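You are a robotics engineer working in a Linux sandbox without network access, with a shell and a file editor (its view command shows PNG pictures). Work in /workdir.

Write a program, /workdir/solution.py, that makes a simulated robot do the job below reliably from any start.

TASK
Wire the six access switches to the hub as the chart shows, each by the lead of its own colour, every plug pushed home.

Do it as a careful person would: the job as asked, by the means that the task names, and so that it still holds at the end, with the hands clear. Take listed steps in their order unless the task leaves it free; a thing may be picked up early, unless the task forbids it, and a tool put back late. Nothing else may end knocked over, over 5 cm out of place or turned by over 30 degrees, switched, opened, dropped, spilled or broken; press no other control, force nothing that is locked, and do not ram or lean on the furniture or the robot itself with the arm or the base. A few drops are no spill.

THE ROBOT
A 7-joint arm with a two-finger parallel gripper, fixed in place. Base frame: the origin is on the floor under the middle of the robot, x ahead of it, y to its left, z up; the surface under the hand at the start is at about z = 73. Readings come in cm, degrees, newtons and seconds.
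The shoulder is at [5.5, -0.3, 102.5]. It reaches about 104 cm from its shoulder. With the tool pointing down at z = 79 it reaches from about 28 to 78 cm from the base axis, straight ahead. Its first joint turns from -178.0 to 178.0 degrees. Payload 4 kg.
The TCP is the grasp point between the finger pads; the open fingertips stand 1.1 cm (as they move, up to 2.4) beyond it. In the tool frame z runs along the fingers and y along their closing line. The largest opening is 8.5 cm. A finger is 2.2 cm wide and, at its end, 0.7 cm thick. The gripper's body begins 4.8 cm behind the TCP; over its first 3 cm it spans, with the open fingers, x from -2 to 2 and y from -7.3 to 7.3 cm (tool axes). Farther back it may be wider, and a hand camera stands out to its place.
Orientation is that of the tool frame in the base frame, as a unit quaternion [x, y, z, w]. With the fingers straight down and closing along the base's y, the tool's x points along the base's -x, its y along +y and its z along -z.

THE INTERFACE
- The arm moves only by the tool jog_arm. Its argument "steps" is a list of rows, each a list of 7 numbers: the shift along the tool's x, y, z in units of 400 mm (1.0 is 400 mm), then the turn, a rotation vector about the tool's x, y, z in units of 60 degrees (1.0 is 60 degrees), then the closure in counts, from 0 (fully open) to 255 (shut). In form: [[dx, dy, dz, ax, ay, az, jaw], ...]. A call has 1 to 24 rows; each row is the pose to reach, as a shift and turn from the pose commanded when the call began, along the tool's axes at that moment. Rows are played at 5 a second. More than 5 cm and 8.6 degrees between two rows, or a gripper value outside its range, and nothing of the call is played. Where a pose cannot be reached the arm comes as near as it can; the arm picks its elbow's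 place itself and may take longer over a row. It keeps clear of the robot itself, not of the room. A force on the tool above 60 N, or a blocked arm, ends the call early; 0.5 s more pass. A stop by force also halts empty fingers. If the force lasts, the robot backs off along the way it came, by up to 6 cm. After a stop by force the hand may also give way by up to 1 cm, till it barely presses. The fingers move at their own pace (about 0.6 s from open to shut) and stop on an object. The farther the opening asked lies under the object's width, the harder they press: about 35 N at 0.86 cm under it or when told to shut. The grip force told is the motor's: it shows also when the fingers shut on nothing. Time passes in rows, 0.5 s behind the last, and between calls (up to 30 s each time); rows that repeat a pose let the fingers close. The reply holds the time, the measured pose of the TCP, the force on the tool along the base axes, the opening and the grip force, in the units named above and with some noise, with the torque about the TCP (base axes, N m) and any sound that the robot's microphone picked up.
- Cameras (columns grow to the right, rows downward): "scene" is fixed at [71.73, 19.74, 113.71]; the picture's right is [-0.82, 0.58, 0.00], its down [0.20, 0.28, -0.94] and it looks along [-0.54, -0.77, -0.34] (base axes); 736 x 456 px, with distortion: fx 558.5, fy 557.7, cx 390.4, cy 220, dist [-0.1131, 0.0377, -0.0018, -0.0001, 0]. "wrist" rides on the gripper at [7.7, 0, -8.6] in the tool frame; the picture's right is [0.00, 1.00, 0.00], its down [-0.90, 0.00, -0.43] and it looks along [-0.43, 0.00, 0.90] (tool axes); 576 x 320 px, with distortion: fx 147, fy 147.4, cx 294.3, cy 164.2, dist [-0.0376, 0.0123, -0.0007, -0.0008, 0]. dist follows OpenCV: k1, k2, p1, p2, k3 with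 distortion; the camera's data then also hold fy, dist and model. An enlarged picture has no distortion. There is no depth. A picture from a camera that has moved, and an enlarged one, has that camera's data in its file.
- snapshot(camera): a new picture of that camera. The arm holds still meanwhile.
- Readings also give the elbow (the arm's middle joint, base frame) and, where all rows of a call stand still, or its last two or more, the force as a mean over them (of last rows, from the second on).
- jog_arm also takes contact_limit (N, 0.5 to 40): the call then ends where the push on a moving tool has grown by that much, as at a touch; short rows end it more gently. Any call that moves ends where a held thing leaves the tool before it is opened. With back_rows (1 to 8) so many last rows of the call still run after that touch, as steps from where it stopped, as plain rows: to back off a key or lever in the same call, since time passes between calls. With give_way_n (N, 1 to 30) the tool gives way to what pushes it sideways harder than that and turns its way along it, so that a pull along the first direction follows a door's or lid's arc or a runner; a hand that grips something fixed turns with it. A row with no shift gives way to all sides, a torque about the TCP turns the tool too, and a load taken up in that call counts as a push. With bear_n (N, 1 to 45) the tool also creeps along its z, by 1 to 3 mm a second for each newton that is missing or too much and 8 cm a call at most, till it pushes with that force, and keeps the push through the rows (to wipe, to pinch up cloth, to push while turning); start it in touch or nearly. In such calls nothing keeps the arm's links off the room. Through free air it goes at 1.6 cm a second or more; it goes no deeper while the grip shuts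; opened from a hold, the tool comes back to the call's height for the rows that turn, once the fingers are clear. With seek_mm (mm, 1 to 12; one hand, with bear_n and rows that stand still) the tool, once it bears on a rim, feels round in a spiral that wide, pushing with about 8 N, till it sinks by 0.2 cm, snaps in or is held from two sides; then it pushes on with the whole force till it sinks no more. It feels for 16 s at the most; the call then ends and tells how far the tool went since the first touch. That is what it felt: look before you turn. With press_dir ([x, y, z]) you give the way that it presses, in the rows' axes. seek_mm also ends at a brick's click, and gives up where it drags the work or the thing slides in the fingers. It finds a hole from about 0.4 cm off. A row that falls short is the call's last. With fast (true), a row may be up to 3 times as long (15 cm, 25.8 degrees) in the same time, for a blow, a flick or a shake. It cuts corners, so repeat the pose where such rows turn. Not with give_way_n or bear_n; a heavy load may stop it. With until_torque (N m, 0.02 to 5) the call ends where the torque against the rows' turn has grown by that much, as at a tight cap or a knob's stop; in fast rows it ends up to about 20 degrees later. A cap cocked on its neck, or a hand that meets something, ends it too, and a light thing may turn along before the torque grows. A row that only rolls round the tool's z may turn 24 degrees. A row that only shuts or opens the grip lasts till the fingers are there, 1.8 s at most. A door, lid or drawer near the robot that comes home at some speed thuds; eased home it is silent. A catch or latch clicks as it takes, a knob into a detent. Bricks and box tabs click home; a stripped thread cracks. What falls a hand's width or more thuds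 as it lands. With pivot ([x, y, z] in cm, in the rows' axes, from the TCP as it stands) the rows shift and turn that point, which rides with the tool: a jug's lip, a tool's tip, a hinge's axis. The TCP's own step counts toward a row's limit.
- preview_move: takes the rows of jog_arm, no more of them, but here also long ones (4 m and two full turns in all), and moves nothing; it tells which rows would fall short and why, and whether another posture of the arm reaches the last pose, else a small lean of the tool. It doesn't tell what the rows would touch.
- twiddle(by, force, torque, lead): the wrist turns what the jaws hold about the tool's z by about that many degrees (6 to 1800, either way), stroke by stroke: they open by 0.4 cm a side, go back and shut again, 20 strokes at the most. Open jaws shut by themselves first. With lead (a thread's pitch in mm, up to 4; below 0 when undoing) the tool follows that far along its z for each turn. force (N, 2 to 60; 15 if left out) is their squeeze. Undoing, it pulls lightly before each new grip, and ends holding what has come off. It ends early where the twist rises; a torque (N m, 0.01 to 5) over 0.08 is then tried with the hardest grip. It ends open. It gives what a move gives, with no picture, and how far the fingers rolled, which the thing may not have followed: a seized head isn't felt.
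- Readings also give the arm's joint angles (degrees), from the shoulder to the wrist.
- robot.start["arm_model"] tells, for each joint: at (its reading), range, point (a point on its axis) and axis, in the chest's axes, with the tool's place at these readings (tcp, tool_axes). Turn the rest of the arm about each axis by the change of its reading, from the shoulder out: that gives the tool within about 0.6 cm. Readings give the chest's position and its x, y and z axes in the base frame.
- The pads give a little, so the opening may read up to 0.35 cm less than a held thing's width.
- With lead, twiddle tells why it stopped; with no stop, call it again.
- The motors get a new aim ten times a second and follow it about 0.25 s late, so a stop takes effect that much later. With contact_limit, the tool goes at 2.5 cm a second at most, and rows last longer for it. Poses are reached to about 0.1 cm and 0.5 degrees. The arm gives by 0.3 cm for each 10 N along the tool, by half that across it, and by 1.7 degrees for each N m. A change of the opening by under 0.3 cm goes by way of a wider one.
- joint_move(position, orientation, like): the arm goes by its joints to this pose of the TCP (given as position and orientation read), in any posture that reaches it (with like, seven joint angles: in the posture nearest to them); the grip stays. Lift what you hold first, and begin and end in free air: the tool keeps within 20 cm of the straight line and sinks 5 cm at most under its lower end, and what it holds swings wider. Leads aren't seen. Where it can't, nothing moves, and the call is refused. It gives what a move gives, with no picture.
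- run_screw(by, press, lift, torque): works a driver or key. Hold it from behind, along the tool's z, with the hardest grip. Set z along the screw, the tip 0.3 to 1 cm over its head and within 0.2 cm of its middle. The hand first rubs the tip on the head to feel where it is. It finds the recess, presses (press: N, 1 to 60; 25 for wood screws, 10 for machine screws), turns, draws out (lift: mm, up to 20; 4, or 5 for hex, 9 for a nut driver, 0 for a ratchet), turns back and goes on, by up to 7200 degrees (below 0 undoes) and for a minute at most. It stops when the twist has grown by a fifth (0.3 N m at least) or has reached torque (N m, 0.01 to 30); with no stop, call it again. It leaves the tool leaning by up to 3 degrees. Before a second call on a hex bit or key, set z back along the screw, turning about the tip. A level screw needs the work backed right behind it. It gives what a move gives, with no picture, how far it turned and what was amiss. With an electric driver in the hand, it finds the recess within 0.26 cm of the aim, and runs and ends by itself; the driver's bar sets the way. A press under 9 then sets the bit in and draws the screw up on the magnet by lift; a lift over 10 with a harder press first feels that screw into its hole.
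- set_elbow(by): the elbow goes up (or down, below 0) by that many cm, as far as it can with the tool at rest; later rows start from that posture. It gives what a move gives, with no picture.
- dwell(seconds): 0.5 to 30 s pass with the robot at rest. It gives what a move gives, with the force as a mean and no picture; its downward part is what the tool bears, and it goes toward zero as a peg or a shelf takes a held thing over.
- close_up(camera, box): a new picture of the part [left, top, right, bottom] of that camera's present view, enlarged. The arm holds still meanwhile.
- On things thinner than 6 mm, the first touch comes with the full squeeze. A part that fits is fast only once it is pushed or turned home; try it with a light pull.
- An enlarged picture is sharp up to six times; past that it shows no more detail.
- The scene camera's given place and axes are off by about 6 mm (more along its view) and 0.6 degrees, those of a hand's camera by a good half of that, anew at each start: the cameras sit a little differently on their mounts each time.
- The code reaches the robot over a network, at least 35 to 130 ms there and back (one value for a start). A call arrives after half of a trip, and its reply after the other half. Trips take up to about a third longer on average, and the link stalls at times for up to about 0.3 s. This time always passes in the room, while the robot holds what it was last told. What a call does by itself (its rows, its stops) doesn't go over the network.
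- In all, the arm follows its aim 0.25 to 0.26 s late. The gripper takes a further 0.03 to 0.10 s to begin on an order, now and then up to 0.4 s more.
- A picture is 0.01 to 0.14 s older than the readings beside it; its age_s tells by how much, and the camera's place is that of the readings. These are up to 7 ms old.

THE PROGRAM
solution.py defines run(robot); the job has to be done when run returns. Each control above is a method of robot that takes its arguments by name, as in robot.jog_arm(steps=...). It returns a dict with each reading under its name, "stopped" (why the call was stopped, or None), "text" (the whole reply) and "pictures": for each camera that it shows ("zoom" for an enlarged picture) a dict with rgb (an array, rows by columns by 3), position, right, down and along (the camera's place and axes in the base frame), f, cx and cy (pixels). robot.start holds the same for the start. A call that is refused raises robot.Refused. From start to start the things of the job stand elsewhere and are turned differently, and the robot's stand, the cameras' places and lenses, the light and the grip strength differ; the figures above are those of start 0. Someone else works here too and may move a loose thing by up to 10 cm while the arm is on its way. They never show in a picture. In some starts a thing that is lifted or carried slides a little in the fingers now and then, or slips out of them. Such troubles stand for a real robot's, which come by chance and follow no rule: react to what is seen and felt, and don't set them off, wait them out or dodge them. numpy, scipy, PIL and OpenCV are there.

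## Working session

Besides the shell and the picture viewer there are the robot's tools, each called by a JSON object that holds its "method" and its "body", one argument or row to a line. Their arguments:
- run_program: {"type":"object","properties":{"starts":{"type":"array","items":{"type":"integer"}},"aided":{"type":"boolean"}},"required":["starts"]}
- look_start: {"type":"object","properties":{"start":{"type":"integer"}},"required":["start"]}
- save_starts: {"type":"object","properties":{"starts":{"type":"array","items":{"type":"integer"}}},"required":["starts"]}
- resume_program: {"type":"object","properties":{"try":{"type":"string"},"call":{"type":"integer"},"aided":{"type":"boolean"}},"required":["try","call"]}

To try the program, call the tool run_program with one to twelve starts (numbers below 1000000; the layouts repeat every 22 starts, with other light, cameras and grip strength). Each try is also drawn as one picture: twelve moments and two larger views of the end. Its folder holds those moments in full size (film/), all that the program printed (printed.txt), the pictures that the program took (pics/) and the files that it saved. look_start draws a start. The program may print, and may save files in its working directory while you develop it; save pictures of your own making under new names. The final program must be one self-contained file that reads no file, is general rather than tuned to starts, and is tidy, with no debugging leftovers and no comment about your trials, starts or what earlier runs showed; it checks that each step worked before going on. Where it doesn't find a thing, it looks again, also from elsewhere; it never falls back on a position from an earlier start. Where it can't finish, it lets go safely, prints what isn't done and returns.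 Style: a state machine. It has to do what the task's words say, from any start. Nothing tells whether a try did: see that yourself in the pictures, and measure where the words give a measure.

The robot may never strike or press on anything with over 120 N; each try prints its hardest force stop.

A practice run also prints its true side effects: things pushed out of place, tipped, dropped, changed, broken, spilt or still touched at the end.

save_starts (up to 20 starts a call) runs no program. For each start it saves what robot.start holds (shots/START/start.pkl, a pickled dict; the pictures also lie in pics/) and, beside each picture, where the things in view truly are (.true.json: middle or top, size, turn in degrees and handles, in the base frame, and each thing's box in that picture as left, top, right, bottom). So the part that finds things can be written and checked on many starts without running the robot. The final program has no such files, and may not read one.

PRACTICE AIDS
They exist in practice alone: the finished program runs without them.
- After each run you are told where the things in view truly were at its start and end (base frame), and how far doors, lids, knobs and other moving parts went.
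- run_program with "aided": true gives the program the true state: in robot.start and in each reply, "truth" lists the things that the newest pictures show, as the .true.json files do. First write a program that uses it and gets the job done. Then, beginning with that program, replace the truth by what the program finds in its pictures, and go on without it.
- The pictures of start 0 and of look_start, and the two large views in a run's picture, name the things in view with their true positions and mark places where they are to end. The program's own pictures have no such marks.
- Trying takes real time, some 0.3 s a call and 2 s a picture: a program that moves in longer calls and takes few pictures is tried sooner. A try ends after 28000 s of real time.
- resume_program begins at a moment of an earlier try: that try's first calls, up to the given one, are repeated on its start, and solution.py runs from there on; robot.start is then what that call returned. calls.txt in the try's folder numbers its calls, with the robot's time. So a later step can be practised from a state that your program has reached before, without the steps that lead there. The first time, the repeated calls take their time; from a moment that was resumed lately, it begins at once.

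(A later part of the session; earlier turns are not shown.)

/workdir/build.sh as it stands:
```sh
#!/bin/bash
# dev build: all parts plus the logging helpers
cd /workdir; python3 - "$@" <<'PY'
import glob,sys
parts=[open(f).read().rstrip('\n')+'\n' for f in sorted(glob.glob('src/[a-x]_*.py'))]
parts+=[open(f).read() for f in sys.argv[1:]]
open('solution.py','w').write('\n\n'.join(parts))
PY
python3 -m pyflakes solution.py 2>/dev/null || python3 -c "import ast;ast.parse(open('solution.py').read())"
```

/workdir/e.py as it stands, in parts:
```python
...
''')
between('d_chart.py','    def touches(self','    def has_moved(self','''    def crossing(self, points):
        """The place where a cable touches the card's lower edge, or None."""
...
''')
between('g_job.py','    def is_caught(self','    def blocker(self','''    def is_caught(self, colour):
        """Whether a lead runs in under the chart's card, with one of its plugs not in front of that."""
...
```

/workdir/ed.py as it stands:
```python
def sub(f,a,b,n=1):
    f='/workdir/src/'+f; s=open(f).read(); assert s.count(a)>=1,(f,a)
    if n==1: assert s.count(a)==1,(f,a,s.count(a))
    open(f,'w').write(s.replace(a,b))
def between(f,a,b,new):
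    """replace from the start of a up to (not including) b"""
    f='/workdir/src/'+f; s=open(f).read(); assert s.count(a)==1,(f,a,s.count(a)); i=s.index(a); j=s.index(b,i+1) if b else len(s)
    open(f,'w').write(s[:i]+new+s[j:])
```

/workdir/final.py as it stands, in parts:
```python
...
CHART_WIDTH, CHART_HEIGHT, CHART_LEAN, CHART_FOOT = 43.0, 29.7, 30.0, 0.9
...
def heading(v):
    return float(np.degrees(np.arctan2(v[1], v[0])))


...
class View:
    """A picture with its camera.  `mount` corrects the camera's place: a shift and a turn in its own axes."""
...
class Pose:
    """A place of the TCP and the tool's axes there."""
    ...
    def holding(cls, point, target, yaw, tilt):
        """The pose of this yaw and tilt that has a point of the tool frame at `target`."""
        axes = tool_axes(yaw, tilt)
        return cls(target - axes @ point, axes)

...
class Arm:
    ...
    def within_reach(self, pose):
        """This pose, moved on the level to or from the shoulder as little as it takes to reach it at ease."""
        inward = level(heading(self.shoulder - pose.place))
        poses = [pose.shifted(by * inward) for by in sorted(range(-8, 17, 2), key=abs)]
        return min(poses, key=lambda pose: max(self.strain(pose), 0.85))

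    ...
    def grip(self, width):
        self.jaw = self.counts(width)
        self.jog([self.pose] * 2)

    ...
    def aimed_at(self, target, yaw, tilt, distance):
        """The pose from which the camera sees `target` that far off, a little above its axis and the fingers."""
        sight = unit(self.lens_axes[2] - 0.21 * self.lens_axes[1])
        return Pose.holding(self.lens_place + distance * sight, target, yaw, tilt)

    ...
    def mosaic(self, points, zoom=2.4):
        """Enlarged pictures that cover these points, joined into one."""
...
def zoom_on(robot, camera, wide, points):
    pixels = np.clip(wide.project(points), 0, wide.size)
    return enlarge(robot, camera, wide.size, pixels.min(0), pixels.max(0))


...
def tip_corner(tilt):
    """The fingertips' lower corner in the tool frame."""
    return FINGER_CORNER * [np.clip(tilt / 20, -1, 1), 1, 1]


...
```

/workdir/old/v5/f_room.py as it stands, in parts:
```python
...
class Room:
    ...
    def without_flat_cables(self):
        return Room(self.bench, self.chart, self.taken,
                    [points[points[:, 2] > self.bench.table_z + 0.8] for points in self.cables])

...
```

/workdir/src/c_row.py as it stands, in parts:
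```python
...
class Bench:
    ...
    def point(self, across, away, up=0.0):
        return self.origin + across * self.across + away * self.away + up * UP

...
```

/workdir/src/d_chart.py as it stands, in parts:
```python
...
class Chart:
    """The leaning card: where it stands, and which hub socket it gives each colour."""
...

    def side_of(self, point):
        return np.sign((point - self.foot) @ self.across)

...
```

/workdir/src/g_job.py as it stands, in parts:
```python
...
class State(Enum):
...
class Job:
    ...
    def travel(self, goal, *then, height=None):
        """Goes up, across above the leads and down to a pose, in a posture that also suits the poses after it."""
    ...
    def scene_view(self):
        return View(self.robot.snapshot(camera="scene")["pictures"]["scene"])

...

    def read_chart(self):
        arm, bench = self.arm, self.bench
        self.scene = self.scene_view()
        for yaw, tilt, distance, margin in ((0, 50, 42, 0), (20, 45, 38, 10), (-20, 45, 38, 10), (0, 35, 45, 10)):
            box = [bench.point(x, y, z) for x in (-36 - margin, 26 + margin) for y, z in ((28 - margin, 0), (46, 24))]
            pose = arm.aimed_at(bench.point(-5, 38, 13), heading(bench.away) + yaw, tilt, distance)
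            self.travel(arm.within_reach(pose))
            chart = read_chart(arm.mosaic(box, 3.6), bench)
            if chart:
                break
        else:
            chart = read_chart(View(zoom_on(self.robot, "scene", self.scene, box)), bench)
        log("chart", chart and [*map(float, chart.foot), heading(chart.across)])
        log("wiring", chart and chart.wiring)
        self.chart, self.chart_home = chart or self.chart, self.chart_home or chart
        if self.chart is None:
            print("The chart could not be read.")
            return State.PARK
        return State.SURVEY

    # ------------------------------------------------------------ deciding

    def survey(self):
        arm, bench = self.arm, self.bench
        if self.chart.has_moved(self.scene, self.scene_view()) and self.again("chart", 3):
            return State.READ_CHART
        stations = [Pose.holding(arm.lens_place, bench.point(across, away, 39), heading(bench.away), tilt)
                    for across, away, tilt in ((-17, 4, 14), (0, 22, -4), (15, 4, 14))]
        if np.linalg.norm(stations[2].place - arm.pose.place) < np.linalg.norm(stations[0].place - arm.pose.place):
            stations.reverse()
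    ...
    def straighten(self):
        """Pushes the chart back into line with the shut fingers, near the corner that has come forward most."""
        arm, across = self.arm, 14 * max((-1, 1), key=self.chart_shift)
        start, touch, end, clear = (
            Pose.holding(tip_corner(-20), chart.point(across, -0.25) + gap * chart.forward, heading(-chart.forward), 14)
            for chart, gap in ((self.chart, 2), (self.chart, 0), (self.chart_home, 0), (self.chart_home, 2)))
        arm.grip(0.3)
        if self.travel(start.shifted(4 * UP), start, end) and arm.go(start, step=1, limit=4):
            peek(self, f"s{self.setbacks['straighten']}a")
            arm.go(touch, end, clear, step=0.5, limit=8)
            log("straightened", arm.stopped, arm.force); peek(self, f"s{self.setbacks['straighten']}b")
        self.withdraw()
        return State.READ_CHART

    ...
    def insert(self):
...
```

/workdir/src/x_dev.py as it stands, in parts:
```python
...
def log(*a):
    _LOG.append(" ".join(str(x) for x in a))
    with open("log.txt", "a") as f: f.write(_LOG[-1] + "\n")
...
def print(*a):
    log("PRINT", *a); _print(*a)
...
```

View /workdir/v/a.png

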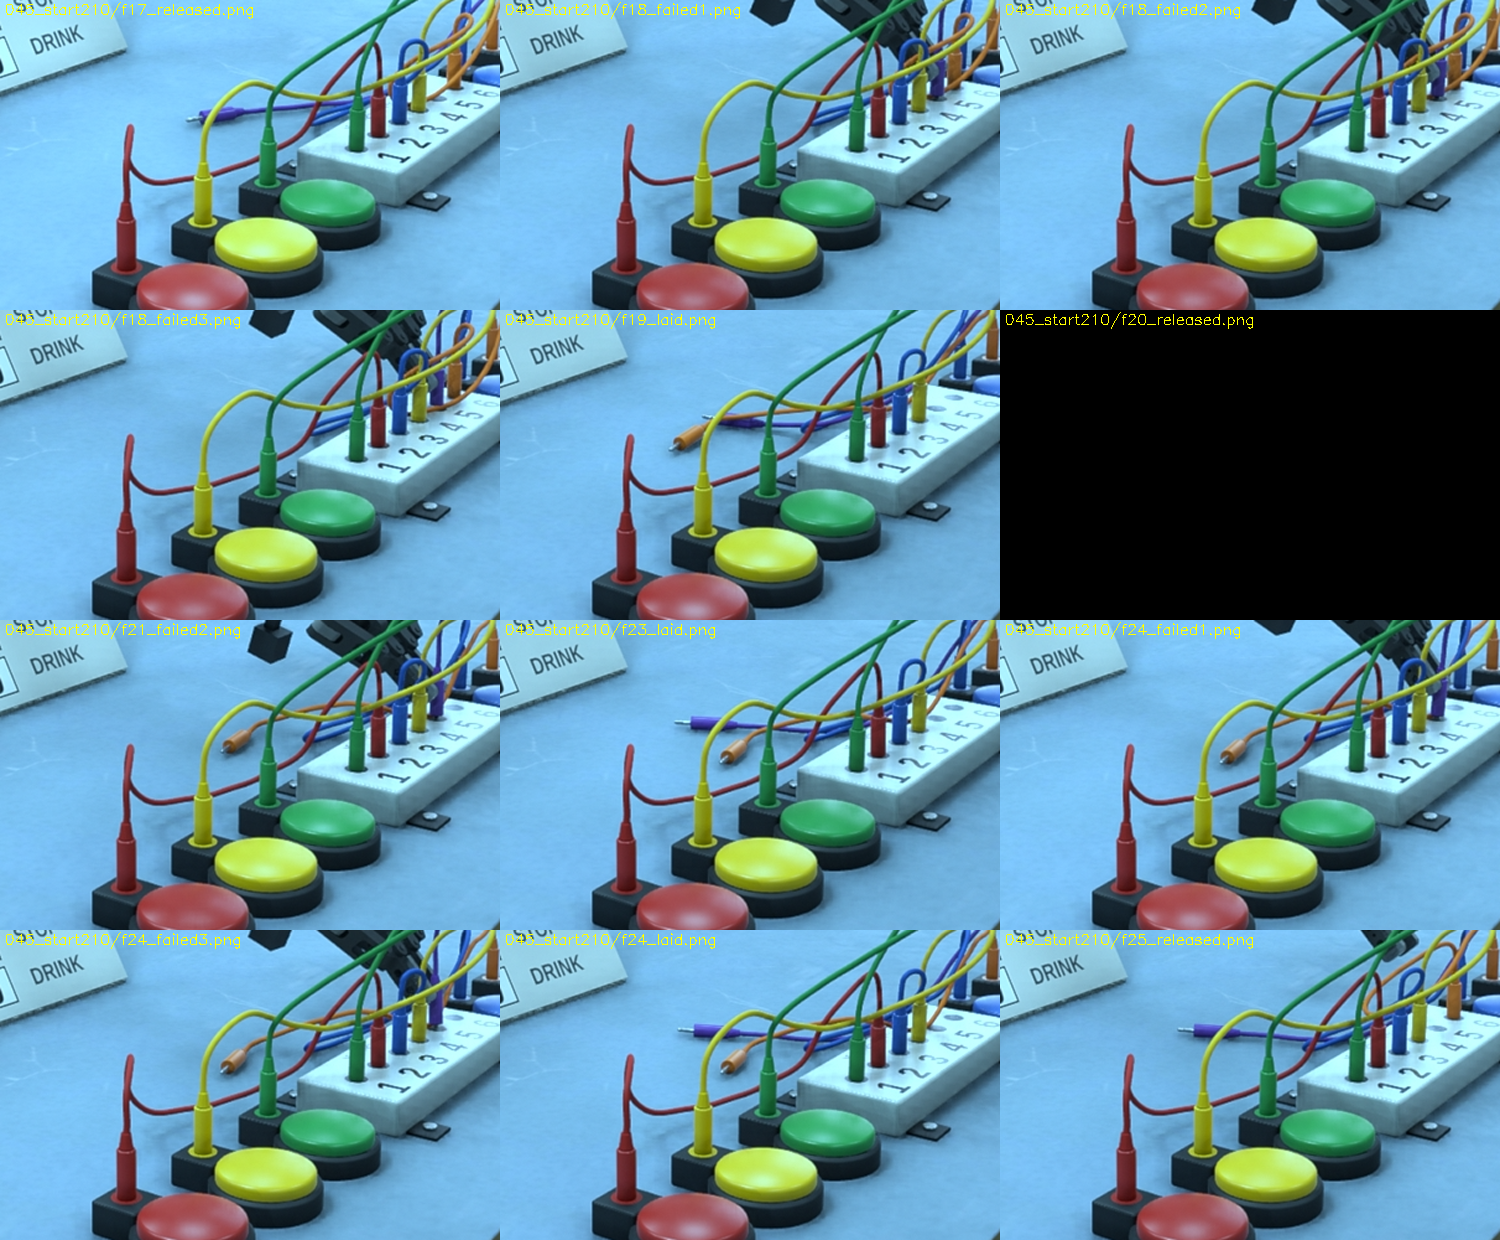

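```bash
cd /workdir && ls runs/045_start200 | grep p_ | tr '\n' ' '; echo; ls runs/042_start62 | grep p_ | tr '\n' ' '; python3 - <<'E'
import cv2,numpy as np,glob
ims=[]
fs=[f'/workdir/runs/045_start200/p_{n}.png' for n in '100 1z 2080 2160 2200 2240 2280 2z'.split()]+[f'/workdir/runs/042_start62/p_{n}.png' for n in '1z 2120 2200 2z 300 3160 3240 3z 400 4160 4240 4z'.split()]
for n in fs:
    im=cv2.imread(n)
    if im is None: print('no',n); im=np.zeros((454,736,3),np.uint8)
    c=cv2.resize(im,(400,248),interpolation=cv2.INTER_AREA); cv2.putText(c,n[14:],(4,14),0,.5,(0,0,255),1); ims.append(c)
cv2.imwrite('v/a.png',np.vstack([np.hstack(ims[i:i+4]) for i in range(0,20,4)]))
E
```

```text
p_100.png p_1u.png p_1z.png p_200.png p_2040.png p_2080.png p_2120.png p_2160.png p_2200.png p_2240.png p_2270.png p_2u.png p_2z.png 
p_100.png p_1040.png p_1080.png p_1120.png p_1160.png p_1170.png p_1u.png p_1z.png p_200.png p_2040.png p_2080.png p_2120.png p_2160.png p_2200.png p_2240.png p_2s1a.png p_2s1b.png p_2u.png p_2z.png p_300.png p_3040.png p_3080.png p_3120.png p_3160.png p_3200.png p_3240.png p_3s2a.png p_3s2b.png p_3u.png p_3z.png p_400.png p_4040.png p_4080.png p_4120.png p_4160.png p_4200.png p_4240.png p_4260.png p_4u.png p_4z.png no /workdir/runs/045_start200/p_2280.png[ WARN:0@0.056] global loadsave.cpp:275 findDecoder imread_('/workdir/runs/045_start200/p_2280.png'): can't open/read file: check file path/integrity
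```

View /workdir/v/a.png

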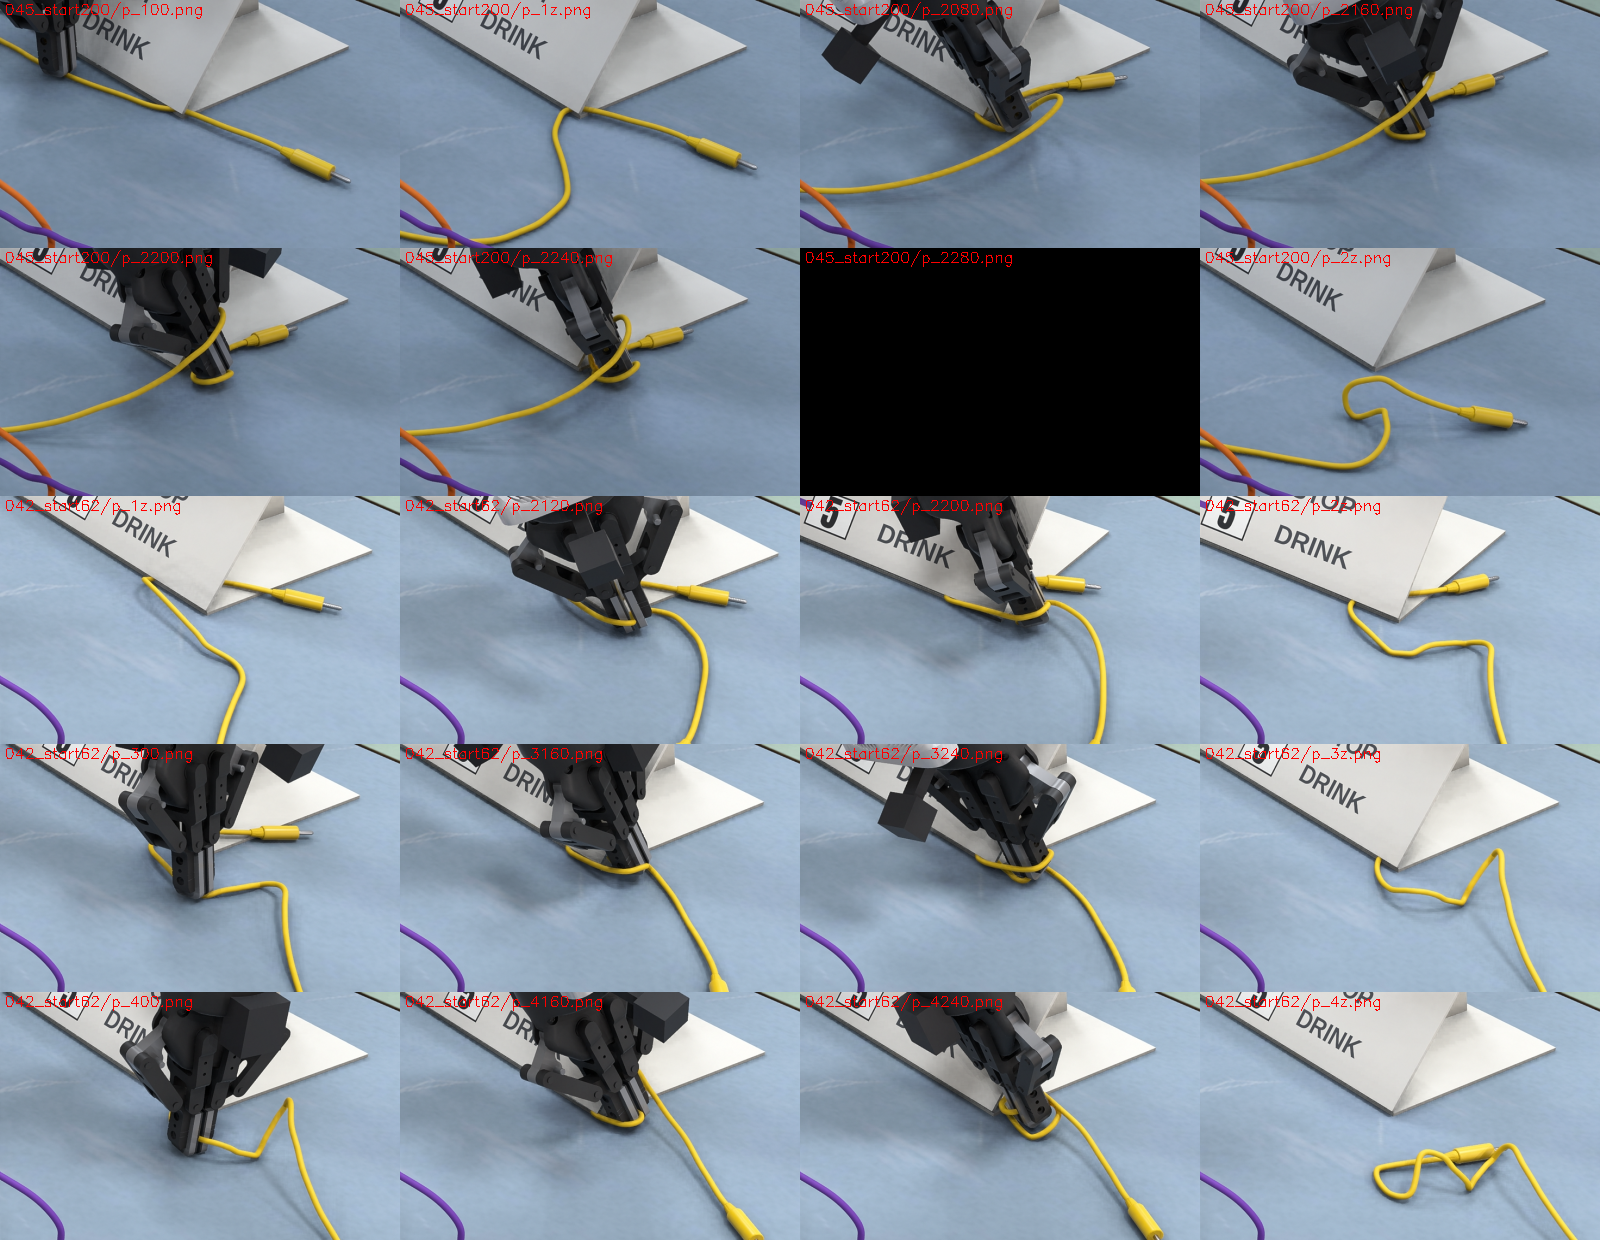

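```bash
cd /workdir && mkdir -p old/v10 && cp src/*.py old/v10/ && python3 - <<'E'
from ed import *
between('g_job.py','''    def read_chart(self):''','''        log("chart", chart and''','''    def read_chart(self):
        """Reads the chart with the hand camera; one that may have moved is first looked for with the scene camera."""
        arm, bench = self.arm, self.bench
        self.scene = self.scene_view()
        guess = self.chart or Chart(bench.point(0, 32, CHART_FOOT), heading(bench.across))
        if self.chart:
            guess = self.chart = self.chart_from_afar(guess) or guess
        for yaw, tilt, distance, margin in ((0, 50, 42, 0), (20, 45, 38, 10), (-20, 45, 38, 10), (0, 35, 45, 10)):
            pose = arm.aimed_at(guess.point(-5, 13.5), heading(-guess.forward) + yaw, tilt, distance)
            self.travel(arm.within_reach(pose))
            chart = read_chart(arm.mosaic(guess.surroundings(margin), 3.6), bench)
            if chart:
                break
        else:
            chart = self.chart_from_afar(guess)
''')
sub('g_job.py','''    # ------------------------------------------------------------ deciding
''','''    def chart_from_afar(self, guess):
        return read_chart(View(zoom_on(self.robot, "scene", self.scene, guess.surroundings(10))), self.bench)

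    # ------------------------------------------------------------ deciding
''')
sub('d_chart.py','''    def side_of(self, point):''','''    def surroundings(self, margin):
        """Points that span the card's print, with room for error and a margin."""
        sides = np.array([-36 - margin, 26 + margin])
        return np.vstack([self.point(sides, -1) + (4 + margin) * self.forward, self.point(sides, 27)])

    def side_of(self, point):''')
sub('g_job.py','''        start, touch, end, clear = (
            Pose.holding(tip_corner(-20), chart.point(across, -0.25) + gap * chart.forward, heading(-chart.forward), 14)
            for chart, gap in ((self.chart, 2), (self.chart, 0), (self.chart_home, 0), (self.chart_home, 2)))
        arm.grip(0.3)
''','''
        def before(chart, gap):
            tips = np.r_[(chart.point(across, -0.25) + gap * chart.forward)[:2], self.bench.table_z + 0.75]
            return Pose.holding(tip_corner(-20), tips, heading(-chart.forward), 14)

        start, touch = before(self.chart, 2.5), before(self.chart, 0)
        end, clear = before(self.chart_home, 0), before(self.chart_home, 2)
        arm.grip(0.3)
''')
E
sed -n '/def read_chart(self)/,/deciding/p' src/g_job.py; sed -n '/def chart_shift/,/def holds_plug/p' src/g_job.py; cat ed.py; python3 - <<'E'
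import numpy as np,sys
sys.path.insert(0,'/workdir')
E
grep -n "table_z" src/c_row.py; grep "^sockets" runs/045_start216/log.txt | cut -c1-120
```

```text
    def read_chart(self):
        """Reads the chart with the hand camera; one that may have moved is first looked for with the scene camera."""
        arm, bench = self.arm, self.bench
        self.scene = self.scene_view()
        guess = self.chart or Chart(bench.point(0, 32, CHART_FOOT), heading(bench.across))
        if self.chart:
            guess = self.chart = self.chart_from_afar(guess) or guess
        for yaw, tilt, distance, margin in ((0, 50, 42, 0), (20, 45, 38, 10), (-20, 45, 38, 10), (0, 35, 45, 10)):
            pose = arm.aimed_at(guess.point(-5, 13.5), heading(-guess.forward) + yaw, tilt, distance)
            self.travel(arm.within_reach(pose))
            chart = read_chart(arm.mosaic(guess.surroundings(margin), 3.6), bench)
            if chart:
                break
        else:
            chart = self.chart_from_afar(guess)
        log("chart", chart and [*map(float, chart.foot), heading(chart.across)])
        log("wiring", chart and chart.wiring)
        self.chart, self.chart_home = chart or self.chart, self.chart_home or chart
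        if self.chart is None:
            print("The chart could not be read.")
            return State.PARK
        return State.SURVEY

    def chart_from_afar(self, guess):
        return read_chart(View(zoom_on(self.robot, "scene", self.scene, guess.surroundings(10))), self.bench)

    # ------------------------------------------------------------ deciding
    def chart_shift(self, side):
        """How far the chart's corner on this side has come forward."""
        return (self.chart.corner(side) - self.chart_home.foot) @ self.chart_home.forward

    def straighten(self):
        """Pushes the chart back into line with the shut fingers, near the corner that has come forward most."""
        arm, across = self.arm, 14 * max((-1, 1), key=self.chart_shift)

        def before(chart, gap):
            tips = np.r_[(chart.point(across, -0.25) + gap * chart.forward)[:2], self.bench.table_z + 0.75]
            return Pose.holding(tip_corner(-20), tips, heading(-chart.forward), 14)

        start, touch = before(self.chart, 2.5), before(self.chart, 0)
        end, clear = before(self.chart_home, 0), before(self.chart_home, 2)
        arm.grip(0.3)
        if self.travel(start.shifted(4 * UP), start, end) and arm.go(start, step=1, limit=4):
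            peek(self, f"s{self.setbacks['straighten']}a")
            arm.go(touch, end, clear, step=0.5, limit=8)
            log("straightened", arm.stopped, arm.force); peek(self, f"s{self.setbacks['straighten']}b")
        self.withdraw()
        return State.READ_CHART

    def holds_plug(self):
def sub(f,a,b,n=1):
    f='/workdir/src/'+f; s=open(f).read(); assert s.count(a)>=1,(f,a)
    if n==1: assert s.count(a)==1,(f,a,s.count(a))
    open(f,'w').write(s.replace(a,b))
def between(f,a,b,new):
    """replace from the start of a up to (not including) b"""
    f='/workdir/src/'+f; s=open(f).read(); assert s.count(a)==1,(f,a,s.count(a)); i=s.index(a); j=s.index(b,i+1) if b else len(s)
    open(f,'w').write(s[:i]+new+s[j:])
3:def find_caps(view, table_z):
5:    sheet = Sheet.around([0, 0, table_z + CAP_HEIGHT], 90, 0.3)
113:    def table_z(self):
sockets [[35.01190460472767, -13.550990596157536, 75.55744567183045], [35.010689534311204, -16.95099037904045, 75.557445
```

```bash
cd /workdir && python3 - <<'E'
from ed import *
between('g_job.py','''    def read_chart(self):''','''    # ------------------------------------------------------------ deciding''','''    def read_chart(self):
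        """Looks for the chart with the scene camera, then reads and measures it with the hand camera."""
        arm, bench = self.arm, self.bench
        self.scene = self.scene_view()
        guess = self.chart or Chart(bench.point(0, 32, CHART_FOOT), heading(bench.across))
        from_afar = read_chart(View(zoom_on(self.robot, "scene", self.scene, guess.surroundings(10))), bench)
        log("afar", from_afar and [*map(float, from_afar.foot), heading(from_afar.across), from_afar.wiring])
        if from_afar:
            self.chart = guess = from_afar
        for yaw, tilt, distance, margin in ((0, 50, 42, 0), (20, 45, 38, 10), (-20, 45, 38, 10), (0, 35, 45, 10)):
            pose = arm.aimed_at(guess.point(-5, 13.5), heading(-guess.forward) + yaw, tilt, distance)
            self.travel(arm.within_reach(pose))
            chart = read_chart(arm.mosaic(guess.surroundings(margin), 3.6), bench)
            if chart:
                self.chart = chart
                break
        log("chart", self.chart and [*map(float, self.chart.foot), heading(self.chart.across)])
        log("wiring", chart and chart.wiring, yaw, tilt)
        if self.chart is None:
            print("The chart could not be read.")
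            return State.PARK
        self.chart_home = self.chart_home or self.chart
        return State.SURVEY

''')
sub('g_job.py','self.bench.table_z + 0.75]','self.bench.table_z + 0.8]')
E
./build.sh && python3 mkfinal.py
```

```text
once []
unknown set() 2188 lines
```

{"method": "run_program", "body": {
  "starts": [238,260,282,304,326,222]
}}

```text
start 238: the program ran to its end; ended at 1682 s after 1421 calls; force stops 0; side effects: none; picture: runs/046_start238/film.png
truly, at the start (base frame, cm): red lead middle [51.0, -10.1, 73.3]; red plug middle [51.9, 13.2, 73.5], turned 161.0 degrees; red plug middle [50.4, -33.4, 73.5], turned 132.0 degrees; yellow lead middle [62.6, -24.9, 73.4]; yellow plug middle [60.6, -1.7, 73.5], turned 6.0 degrees; yellow plug middle [65.0, -47.8, 73.6], turned 178.0 degrees; green lead middle [43.1, -24.2, 73.3]; green plug middle [41.8, -0.9, 73.5], turned 16.0 degrees; green plug middle [44.4, -47.5, 73.5], turned 165.0 degrees; blue lead middle [57.0, -29.8, 73.3]; blue plug middle [52.4, -7.2, 73.5], turned 135.0 degrees; blue plug middle [59.4, -52.5, 73.5], turned -9.0 degrees; orange lead middle [47.5, -14.5, 73.3]; orange plug middle [47.8, 8.9, 73.5], turned 38.0 degrees; orange plug middle [47.2, -37.8, 73.5], turned 173.0 degrees; purple lead middle [58.5, -21.4, 73.4]
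truly, at the end (base frame, cm): red lead middle [33.5, -4.8, 86.6]; red plug middle [37.5, 9.0, 76.2], turned 178.0 degrees; red plug middle [35.0, -16.9, 76.8], turned 52.0 degrees; yellow lead middle [35.1, -9.9, 81.3]; yellow plug middle [37.5, 1.5, 76.2], turned 38.0 degrees; yellow plug middle [35.0, -23.7, 76.8], turned -82.0 degrees; green lead middle [36.0, -16.9, 79.3]; green plug middle [37.5, -6.0, 76.2], turned -179.0 degrees; green plug middle [35.0, -13.5, 76.8], turned 61.0 degrees; blue lead middle [31.7, -27.5, 86.4]; blue plug middle [35.0, -20.3, 76.8], turned 130.0 degrees; blue plug middle [37.5, -38.0, 76.2], turned 10.0 degrees; orange lead middle [30.6, -36.9, 85.6]; orange plug middle [35.0, -30.5, 76.8], turned 112.0 degrees; orange plug middle [37.5, -45.5, 76.2], turned 27.0 degrees; purple lead middle [32.4, -39.1, 85.7]
yellow lead: the fingers missed the cable
All six leads are plugged in.

start 260: the program ran to its end; ended at 1614 s after 1274 calls; force stops 0; side effects: none; picture: runs/046_start260/film.png
truly, at the start (base frame, cm): red lead middle [51.0, -10.1, 73.3]; red plug middle [51.9, 13.2, 73.5], turned 161.0 degrees; red plug middle [50.4, -33.4, 73.5], turned 132.0 degrees; yellow lead middle [62.6, -24.9, 73.4]; yellow plug middle [60.6, -1.7, 73.5], turned 6.0 degrees; yellow plug middle [65.0, -47.8, 73.6], turned 178.0 degrees; green lead middle [43.1, -24.2, 73.3]; green plug middle [41.8, -0.9, 73.5], turned 16.0 degrees; green plug middle [44.4, -47.5, 73.5], turned 165.0 degrees; blue lead middle [57.0, -29.8, 73.3]; blue plug middle [52.4, -7.2, 73.5], turned 135.0 degrees; blue plug middle [59.4, -52.5, 73.5], turned -9.0 degrees; orange lead middle [47.5, -14.5, 73.3]; orange plug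 middle [47.8, 8.9, 73.5], turned 38.0 degrees; orange plug middle [47.2, -37.8, 73.5], turned 173.0 degrees; purple lead middle [58.5, -21.4, 73.4]
truly, at the end (base frame, cm): red lead middle [33.4, -4.8, 86.5]; red plug middle [37.5, 9.0, 76.2], turned -180.0 degrees; red plug middle [35.0, -16.9, 76.8], turned 46.0 degrees; yellow lead middle [36.3, -8.9, 82.2]; yellow plug middle [35.0, -23.7, 76.8], turned -35.0 degrees; yellow plug middle [37.5, 1.5, 76.2], turned -90.0 degrees; green lead middle [36.2, -17.2, 80.2]; green plug middle [37.5, -6.0, 76.2], turned 175.0 degrees; green plug middle [35.0, -13.5, 76.8], turned 60.0 degrees; blue lead middle [31.6, -28.1, 86.6]; blue plug middle [35.0, -20.3, 76.8], turned 134.0 degrees; blue plug middle [37.5, -38.0, 76.2], turned 9.0 degrees; orange lead middle [30.7, -37.0, 85.9]; orange plug middle [35.0, -30.5, 76.8], turned 121.0 degrees; orange plug middle [37.5, -45.5, 76.2], turned 27.0 degrees; purple lead middle [32.5, -39.2, 85.8]
All six leads are plugged in.

start 282: the program ran to its end; ended at 1274 s after 1053 calls; force stops 2, the hardest at 71 N; side effects: none; picture: runs/046_start282/film.png
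truly, at the start (base frame, cm): red lead middle [51.0, -10.1, 73.3]; red plug middle [51.9, 13.2, 73.5], turned 161.0 degrees; red plug middle [50.4, -33.4, 73.5], turned 132.0 degrees; yellow lead middle [62.6, -24.9, 73.4]; yellow plug middle [60.6, -1.7, 73.5], turned 6.0 degrees; yellow plug middle [65.0, -47.8, 73.6], turned 178.0 degrees; green lead middle [43.1, -24.2, 73.3]; green plug middle [41.8, -0.9, 73.5], turned 16.0 degrees; green plug middle [44.4, -47.5, 73.5], turned 165.0 degrees; blue lead middle [57.0, -29.8, 73.3]; blue plug middle [52.4, -7.2, 73.5], turned 135.0 degrees; blue plug middle [59.4, -52.5, 73.5], turned -9.0 degrees; orange lead middle [47.5, -14.5, 73.3]; orange plug middle [47.8, 8.9, 73.5], turned 38.0 degrees; orange plug middle [47.2, -37.8, 73.5], turned 173.0 degrees; purple lead middle [58.5, -21.4, 73.4]
truly, at the end (base frame, cm): red lead middle [33.1, -4.9, 86.4]; red plug middle [37.5, 9.0, 76.2], turned 180.0 degrees; red plug middle [35.0, -16.9, 76.8], turned 47.0 degrees; yellow lead middle [57.3, -49.0, 83.5]; yellow plug middle [51.9, -53.6, 73.6], turned -116.0 degrees; green lead middle [36.4, -17.1, 80.6]; green plug middle [37.5, -6.0, 76.2], turned 178.0 degrees; green plug middle [35.0, -13.5, 76.8], turned 63.0 degrees; blue lead middle [32.6, -25.7, 80.5]; blue plug middle [35.0, -20.3, 76.8], turned 121.0 degrees; blue plug middle [37.5, -38.0, 76.2], turned 14.0 degrees; orange lead middle [30.9, -37.1, 86.2]; orange plug middle [35.0, -30.5, 76.8], turned 119.0 degrees; orange plug middle [37.5, -45.5, 76.2], turned 35.0 degrees; purple lead middle [33.0, -39.1, 86.2]; purple plug middle [35.0, -27.1, 76.8], turned 118.0 degrees
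Not done: no plug in hub socket 4, the yellow switch.

start 304: the program ran to its end; ended at 1551 s after 1185 calls; force stops 0; side effects: none; picture: runs/046_start304/film.png
truly, at the start (base frame, cm): red lead middle [51.0, -10.1, 73.3]; red plug middle [51.9, 13.2, 73.5], turned 161.0 degrees; red plug middle [50.4, -33.4, 73.5], turned 132.0 degrees; yellow lead middle [62.6, -24.9, 73.4]; yellow plug middle [60.6, -1.7, 73.5], turned 6.0 degrees; yellow plug middle [65.0, -47.8, 73.6], turned 178.0 degrees; green lead middle [43.1, -24.2, 73.3]; green plug middle [41.8, -0.9, 73.5], turned 16.0 degrees; green plug middle [44.4, -47.5, 73.5], turned 165.0 degrees; blue lead middle [57.0, -29.8, 73.3]; blue plug middle [52.4, -7.2, 73.5], turned 135.0 degrees; blue plug middle [59.4, -52.5, 73.5], turned -9.0 degrees; orange lead middle [47.5, -14.5, 73.3]; orange plug middle [47.8, 8.9, 73.5], turned 38.0 degrees; orange plug middle [47.2, -37.8, 73.5], turned 173.0 degrees; purple lead middle [58.5, -21.4, 73.4]
truly, at the end (base frame, cm): red lead middle [33.0, -4.9, 86.3]; red plug middle [37.5, 9.0, 76.2], turned -178.0 degrees; red plug middle [35.0, -16.9, 76.8], turned 53.0 degrees; yellow lead middle [36.2, -9.0, 82.1]; yellow plug middle [35.0, -23.7, 76.8], turned -43.0 degrees; yellow plug middle [37.5, 1.5, 76.2], turned -117.0 degrees; green lead middle [36.5, -16.7, 79.2]; green plug middle [37.5, -6.0, 76.2], turned -177.0 degrees; green plug middle [35.0, -13.5, 76.8], turned 61.0 degrees; blue lead middle [32.6, -25.9, 80.3]; blue plug middle [35.0, -20.3, 76.8], turned 122.0 degrees; blue plug middle [37.5, -38.0, 76.2], turned 20.0 degrees; orange lead middle [30.9, -37.0, 86.1]; orange plug middle [35.0, -30.5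, 76.8], turned 116.0 degrees; orange plug middle [37.5, -45.5, 76.2], turned 27.0 degrees; purple lead middle [33.5, -39.1, 86.5]
yellow lead: the plug is not where it was seen
All six leads are plugged in.

start 326: the program ran to its end; ended at 1506 s after 1274 calls; force stops 0; side effects: none; picture: runs/046_start326/film.png
truly, at the start (base frame, cm): red lead middle [51.0, -10.1, 73.3]; red plug middle [51.9, 13.2, 73.5], turned 161.0 degrees; red plug middle [50.4, -33.4, 73.5], turned 132.0 degrees; yellow lead middle [62.6, -24.9, 73.4]; yellow plug middle [60.6, -1.7, 73.5], turned 6.0 degrees; yellow plug middle [65.0, -47.8, 73.6], turned 178.0 degrees; green lead middle [43.1, -24.2, 73.3]; green plug middle [41.8, -0.9, 73.5], turned 16.0 degrees; green plug middle [44.4, -47.5, 73.5], turned 165.0 degrees; blue lead middle [57.0, -29.8, 73.3]; blue plug middle [52.4, -7.2, 73.5], turned 135.0 degrees; blue plug middle [59.4, -52.5, 73.5], turned -9.0 degrees; orange lead middle [47.5, -14.5, 73.3]; orange plug middle [47.8, 8.9, 73.5], turned 38.0 degrees; orange plug middle [47.2, -37.8, 73.5], turned 173.0 degrees; purple lead middle [58.5, -21.4, 73.4]
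truly, at the end (base frame, cm): red lead middle [34.0, -4.9, 86.8]; red plug middle [37.5, 9.0, 76.2], turned -177.0 degrees; red plug middle [35.0, -16.9, 76.8], turned 48.0 degrees; yellow lead middle [36.7, -8.9, 82.0]; yellow plug middle [35.0, -23.7, 76.8], turned -45.0 degrees; yellow plug middle [37.5, 1.5, 76.2], turned -102.0 degrees; green lead middle [35.8, -14.5, 78.7]; green plug middle [37.5, -6.0, 76.2], turned -176.0 degrees; green plug middle [35.0, -13.5, 76.8], turned 54.0 degrees; blue lead middle [31.5, -27.4, 86.1]; blue plug middle [35.0, -20.3, 76.8], turned 131.0 degrees; blue plug middle [37.5, -38.0, 76.2], turned 10.0 degrees; orange lead middle [30.5, -37.0, 85.6]; orange plug middle [35.0, -30.5, 76.8], turned 122.0 degrees; orange plug middle [37.5, -45.5, 76.2], turned 27.0 degrees; purple lead middle [32.2, -39.3, 85.6]
All six leads are plugged in.

start 222: the program ran to its end; ended at 1647 s after 1233 calls; force stops 0; side effects: none; picture: runs/046_start222/film.png
truly, at the start (base frame, cm): red lead middle [26.3, -53.9, 73.3]; red plug middle [43.1, -37.7, 73.5], turned 110.0 degrees; red plug middle [9.6, -70.3, 73.5], turned 119.0 degrees; yellow lead middle [27.8, -67.7, 73.3]; yellow plug middle [43.1, -50.1, 73.5], turned -40.0 degrees; yellow plug middle [12.8, -85.4, 73.5], turned 140.0 degrees; green lead middle [21.2, -48.5, 73.4]; green plug middle [35.4, -30.2, 73.5], turned -45.0 degrees; green plug middle [9.1, -68.4, 73.5], turned 147.0 degrees; blue lead middle [8.8, -63.2, 73.8]; blue plug middle [23.8, -71.6, 73.9], turned 11.0 degrees; blue plug middle [-7.6, -74.6, 73.5], turned -37.0 degrees; orange lead middle [22.8, -52.1, 73.3]; orange plug middle [39.9, -36.3, 73.5], turned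 54.0 degrees; orange plug middle [5.6, -68.0, 73.5], turned 124.0 degrees; purple lead middle [28.2, -57.5, 73.3]
truly, at the end (base frame, cm): red lead middle [21.3, -36.1, 79.4]; red plug middle [32.9, -27.2, 76.2], turned 146.0 degrees; red plug middle [12.8, -43.8, 76.8], turned -5.0 degrees; yellow lead middle [15.7, -42.6, 82.2]; yellow plug middle [27.6, -32.5, 76.2], turned 126.0 degrees; yellow plug middle [8.0, -48.6, 76.8], turned -28.0 degrees; green lead middle [13.1, -35.0, 83.7]; green plug middle [22.3, -37.8, 76.2], turned 143.0 degrees; green plug middle [15.2, -41.4, 76.8], turned -24.0 degrees; blue lead middle [2.4, -49.6, 86.7]; blue plug middle [10.4, -46.2, 76.8], turned 4.0 degrees; blue plug middle [-0.3, -60.4, 76.2], turned 55.0 degrees; orange lead middle [-1.6, -54.7, 80.7]; orange plug middle [3.2, -53.4, 76.8], turned 59.0 degrees; orange plug middle [-5.6, -65.8, 76.2], turned 4.0 degrees; purple lead middle [-2.1, -58.8, 81.3]
blue lead: there is no room for the fingers
All six leads are plugged in.
The plug in the green switch is not seen to be home.
```

```bash
cd /workdir; grep -v "^  freeing" runs/046_start282/log.txt | awk '/^survey 1[2-9]/{f=1} f' | sed -E 's/(\.[0-9]{2})[0-9]{4,}/\1/g' | grep -v "^wiring\|^chart match" | cut -c1-240 | tail -90; for r in 238 260 304 326 222; do echo "== $r"; grep -E "^(chart \[|afar|chosen FREE|STATE STRAIGHTEN|SNAG|STOPPED)" runs/046_start$r/log.txt | sed -E 's/(\.[0-9]{1})[0-9]{4,}/\1/g; s/, \{.*\}//; s/chosen FREE.*/FREE/; s/STATE STRAIGHTEN.*/STRAIGHTEN/' | grep -v "^afar \[" | tr '\n' ' '; echo; done
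```

```text
REFUSED it found no way there; nothing moved
POSTURE [-44. -10.  -7. 127. -38.  42.  58.] [-47. -13. -26. 124. -13.  56.  28.]
survey 13
STATE CHOOSE t=958.1 real=1234
  rank yellow 21.7 set()
  move yellow 15 FREE None (3.0, 3.66, 9.7)
chosen FREE yellow [24.4 27.4  2.6] to None cost 3.66 tilt 12
STATE FREE t=958.1 real=1236
down [-0.05  0.06 -0.01] w 3.06 3.0 [ 0.6 -0.1 -0.9] False
freeing grip 0.24 [-43.  79. -45.  29.  57.  80. -87.] [-0.15 -0.42  1.03]
wind 20 [ 0.7 -0.4 -0.2] [0.03 0.05 0.  ] 0.24 [-66.  69. -51.  78.  79.  36. -66.]
wind 40 [ 0.5 -0.3  0.5] [ 0.03 -0.01  0.03] 0.24 [-65.  70. -52.  77.  81.  37. -47.]
wind 60 [ 0.  -0.3  0.2] [0.   0.01 0.03] 0.24 [-64.  70. -53.  76.  81.  39. -27.]
wind 80 [-0.8 -0.3 -0.7] [-0.02  0.01  0.  ] 0.24 [-64.  71. -55.  76.  83.  40.  -8.]
wind 100 [ 0.3  0.1 -0.4] [-0.04 -0.01 -0.01] 0.24 [-64.  71. -55.  77.  84.  40.  11.]
wind 120 [0.9 0.4 0.1] [-0.02  0.01  0.04] 0.24 [-65.  72. -56.  78.  85.  40.  30.]
wind 140 [1.  0.4 1.8] [-0.03  0.    0.03] 0.24 [-65.  72. -57.  78.  87.  41.  49.]
wind 160 [-0.9 -0.9  0.2] [0.01 0.04 0.06] 0.24 [-65.  72. -57.  78.  86.  41.  70.]
wind 180 [ 0.1 -0.4  1.8] [-0.03  0.09  0.18] 0.24 [-66.  72. -58.  78.  87.  42.  90.]
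wind 200 [ 0.5 -1.4  6.5] [-0.1   0.1   0.29] 0.24 [-66.  72. -59.  78.  88.  43. 109.]
wind 220 [ 1.2 -2.2  8.8] [-0.05 -0.07  0.14] 0.22 [-66.  73. -59.  79.  90.  43. 128.]
wind 240 [3.7 0.8 8.6] [-0.06 -0.1   0.15] 0.25 [-66.  73. -59.  78.  88.  42. 149.]
wind 260 [3.6 3.  8.4] [-0.15 -0.05  0.22] 0.21 [-66.  73. -60.  78.  88.  44. 169.]
STATE READ_CHART t=1038.2 real=1351
afar None
chart [64.54, -22.22, 74.03, -93.17]
STATE SURVEY t=1069.7 real=1387
survey 14
STATE CHOOSE t=1082.9 real=1406
  rank yellow 22.0 set()
  move yellow 0 PICK None None
  move yellow 2.5 PICK None None
  move yellow 3 PINCH None (2.2, 1.72, 17.3)
chosen PINCH yellow [23.1 24.5  2.6] to None cost 1.72 tilt 25
STATE PINCH t=1082.9 real=1406
down [0.05 0.02 0.03] w 2.22 2.2 [-0.6 -0.9  0.6] False
pinched 0.26
STATE PUT_DOWN t=1104.3 real=1421
lay (array([21.6, 14. ,  2.8]), 0) over 17.3
STATE SURVEY t=1124.2 real=1443
STATE READ_CHART t=1124.2 real=1444
afar None
chart [64.54, -22.22, 74.03, -93.17]
STATE SURVEY t=1151.4 real=1479
survey 15
STATE CHOOSE t=1164.7 real=1498
  rank yellow 20.8 set()
  move yellow 0 PICK None None
  move yellow 2.5 PICK None None
  move yellow 3 PINCH None (2.2, 1.42, 19.4)
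chosen PINCH yellow [23.1 14.5  3.5] to None cost 1.42 tilt 25
STATE PINCH t=1164.7 real=1498
down [ 0.06  0.01 -0.05] w 2.19 2.2 [ 0.  -0.3  0. ] False
pinched 0.25
STATE PUT_DOWN t=1181.8 real=1509
lay (array([17.7, 14. ,  2.8]), 0) over 19.4
STOPPED t=1190.2 real=1522 {'position': [48.93, -39.72, 78.77], 'orientation': [0.69, -0.69, 0.15, 0.15], 'like': [-3.65, 57.33, 49.52, 94.05, -37.98, 31.07, -27.80]} the force on the tool passed its limit at 60 N (the readings are from aft
TRAVEL FAILED 4 stopped in row 1: the force on the tool changed by as much as was asked; the commanded pose now lies on the row's line, as far along as the tool got [ 50.42 -40.43  86.41] [ 48.938 -39.729  78.773] [ 48.938 -39.729  78.773] 
STOPPED t=1199.1 real=1536 {'position': [49.53, -45.09, 80.47], 'orientation': [0.84, -0.48, 0.18, 0.10], 'like': [-14.9, 52.5, 47.1, 95.8, -63.4, 30.8, 33.4]} the force on the tool passed its limit at 71 N (the readings are from after the 
STATE SURVEY t=1207.3 real=1547
survey 16
STATE CHOOSE t=1220.6 real=1564
  rank yellow 20.6 set()
  move yellow 0 PICK None None
  move yellow 2.5 PICK None None
  move yellow 3 PINCH None None
  move yellow 8 PICK (array([31.6, 17.2,  0.5]), -116, 0) None
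STATE SURVEY t=1220.6 real=1565
STATE READ_CHART t=1220.6 real=1567
afar None
chart [64.54, -22.22, 74.03, -93.17]
STATE SURVEY t=1244.9 real=1602
survey 17
STATE CHOOSE t=1258.2 real=1621
  rank yellow 20.6 set()
  move yellow 0 PICK None None
  move yellow 2.5 PICK None None
  move yellow 3 PINCH None None
  move yellow 8 PICK (array([31.6, 17.2,  0.5]), -116, 0) None
STATE SURVEY t=1258.2 real=1621
survey 18
STATE CHOOSE t=1269.3 real=1638
  rank yellow 20.6 set()
  move yellow 0 PICK None None
  move yellow 2.5 PICK None None
  move yellow 3 PINCH None None
  move yellow 8 PICK (array([31.7, 17.2,  0.5]), -116, 0) None
STATE PARK t=1269.3 real=1638
home [0, 1, 2, 4, 5, 6, 7, 9, 10, 11]
PRINT Not done: no plug in hub socket 4, the yellow switch.
== 238
chart [64.9, -21.1, 73.8, -94.2] FREE chart [64.5, -22.3, 73.8, -93.2] FREE chart [60.7, -21.7, 73.9, -87.3] STRAIGHTEN afar None chart [64.1, -21.3, 73.8, -95.1] FREE afar None chart [64.1, -21.3, 73.8, -95.1] afar None chart [59.8, -20.0, 73.9, -82.8] STRAIGHTEN afar None chart [64.5, -19.9, 73.9, -92.7] 
== 260
chart [65.0, -21.1, 73.9, -94.2] FREE chart [65.0, -21.6, 73.9, -93.8] FREE chart [63.8, -21.4, 73.9, -93.1] FREE chart [60.6, -21.1, 73.9, -86.0] STRAIGHTEN chart [64.7, -20.5, 73.9, -94.7] 
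== 304
chart [64.8, -21.1, 74.0, -94.2] FREE chart [64.9, -21.5, 73.9, -93.7] FREE chart [63.2, -21.7, 74.0, -92.1] FREE chart [61.7, -21.0, 73.9, -90.0] STRAIGHTEN chart [64.2, -20.9, 73.9, -95.5] 
== 326
chart [64.9, -21.1, 73.9, -94.3] FREE afar None chart [64.6, -22.2, 73.9, -93.3] FREE afar None chart [61.2, -21.7, 74.0, -86.6] STRAIGHTEN afar None chart [64.4, -21.0, 73.9, -94.2] FREE afar None chart [63.2, -21.1, 73.9, -92.9] 
== 222
chart [35.6, -64.5, 73.9, -142.1] FREE chart [35.7, -64.4, 73.9, -142.2] FREE chart [35.3, -64.0, 73.9, -143.0] 
```

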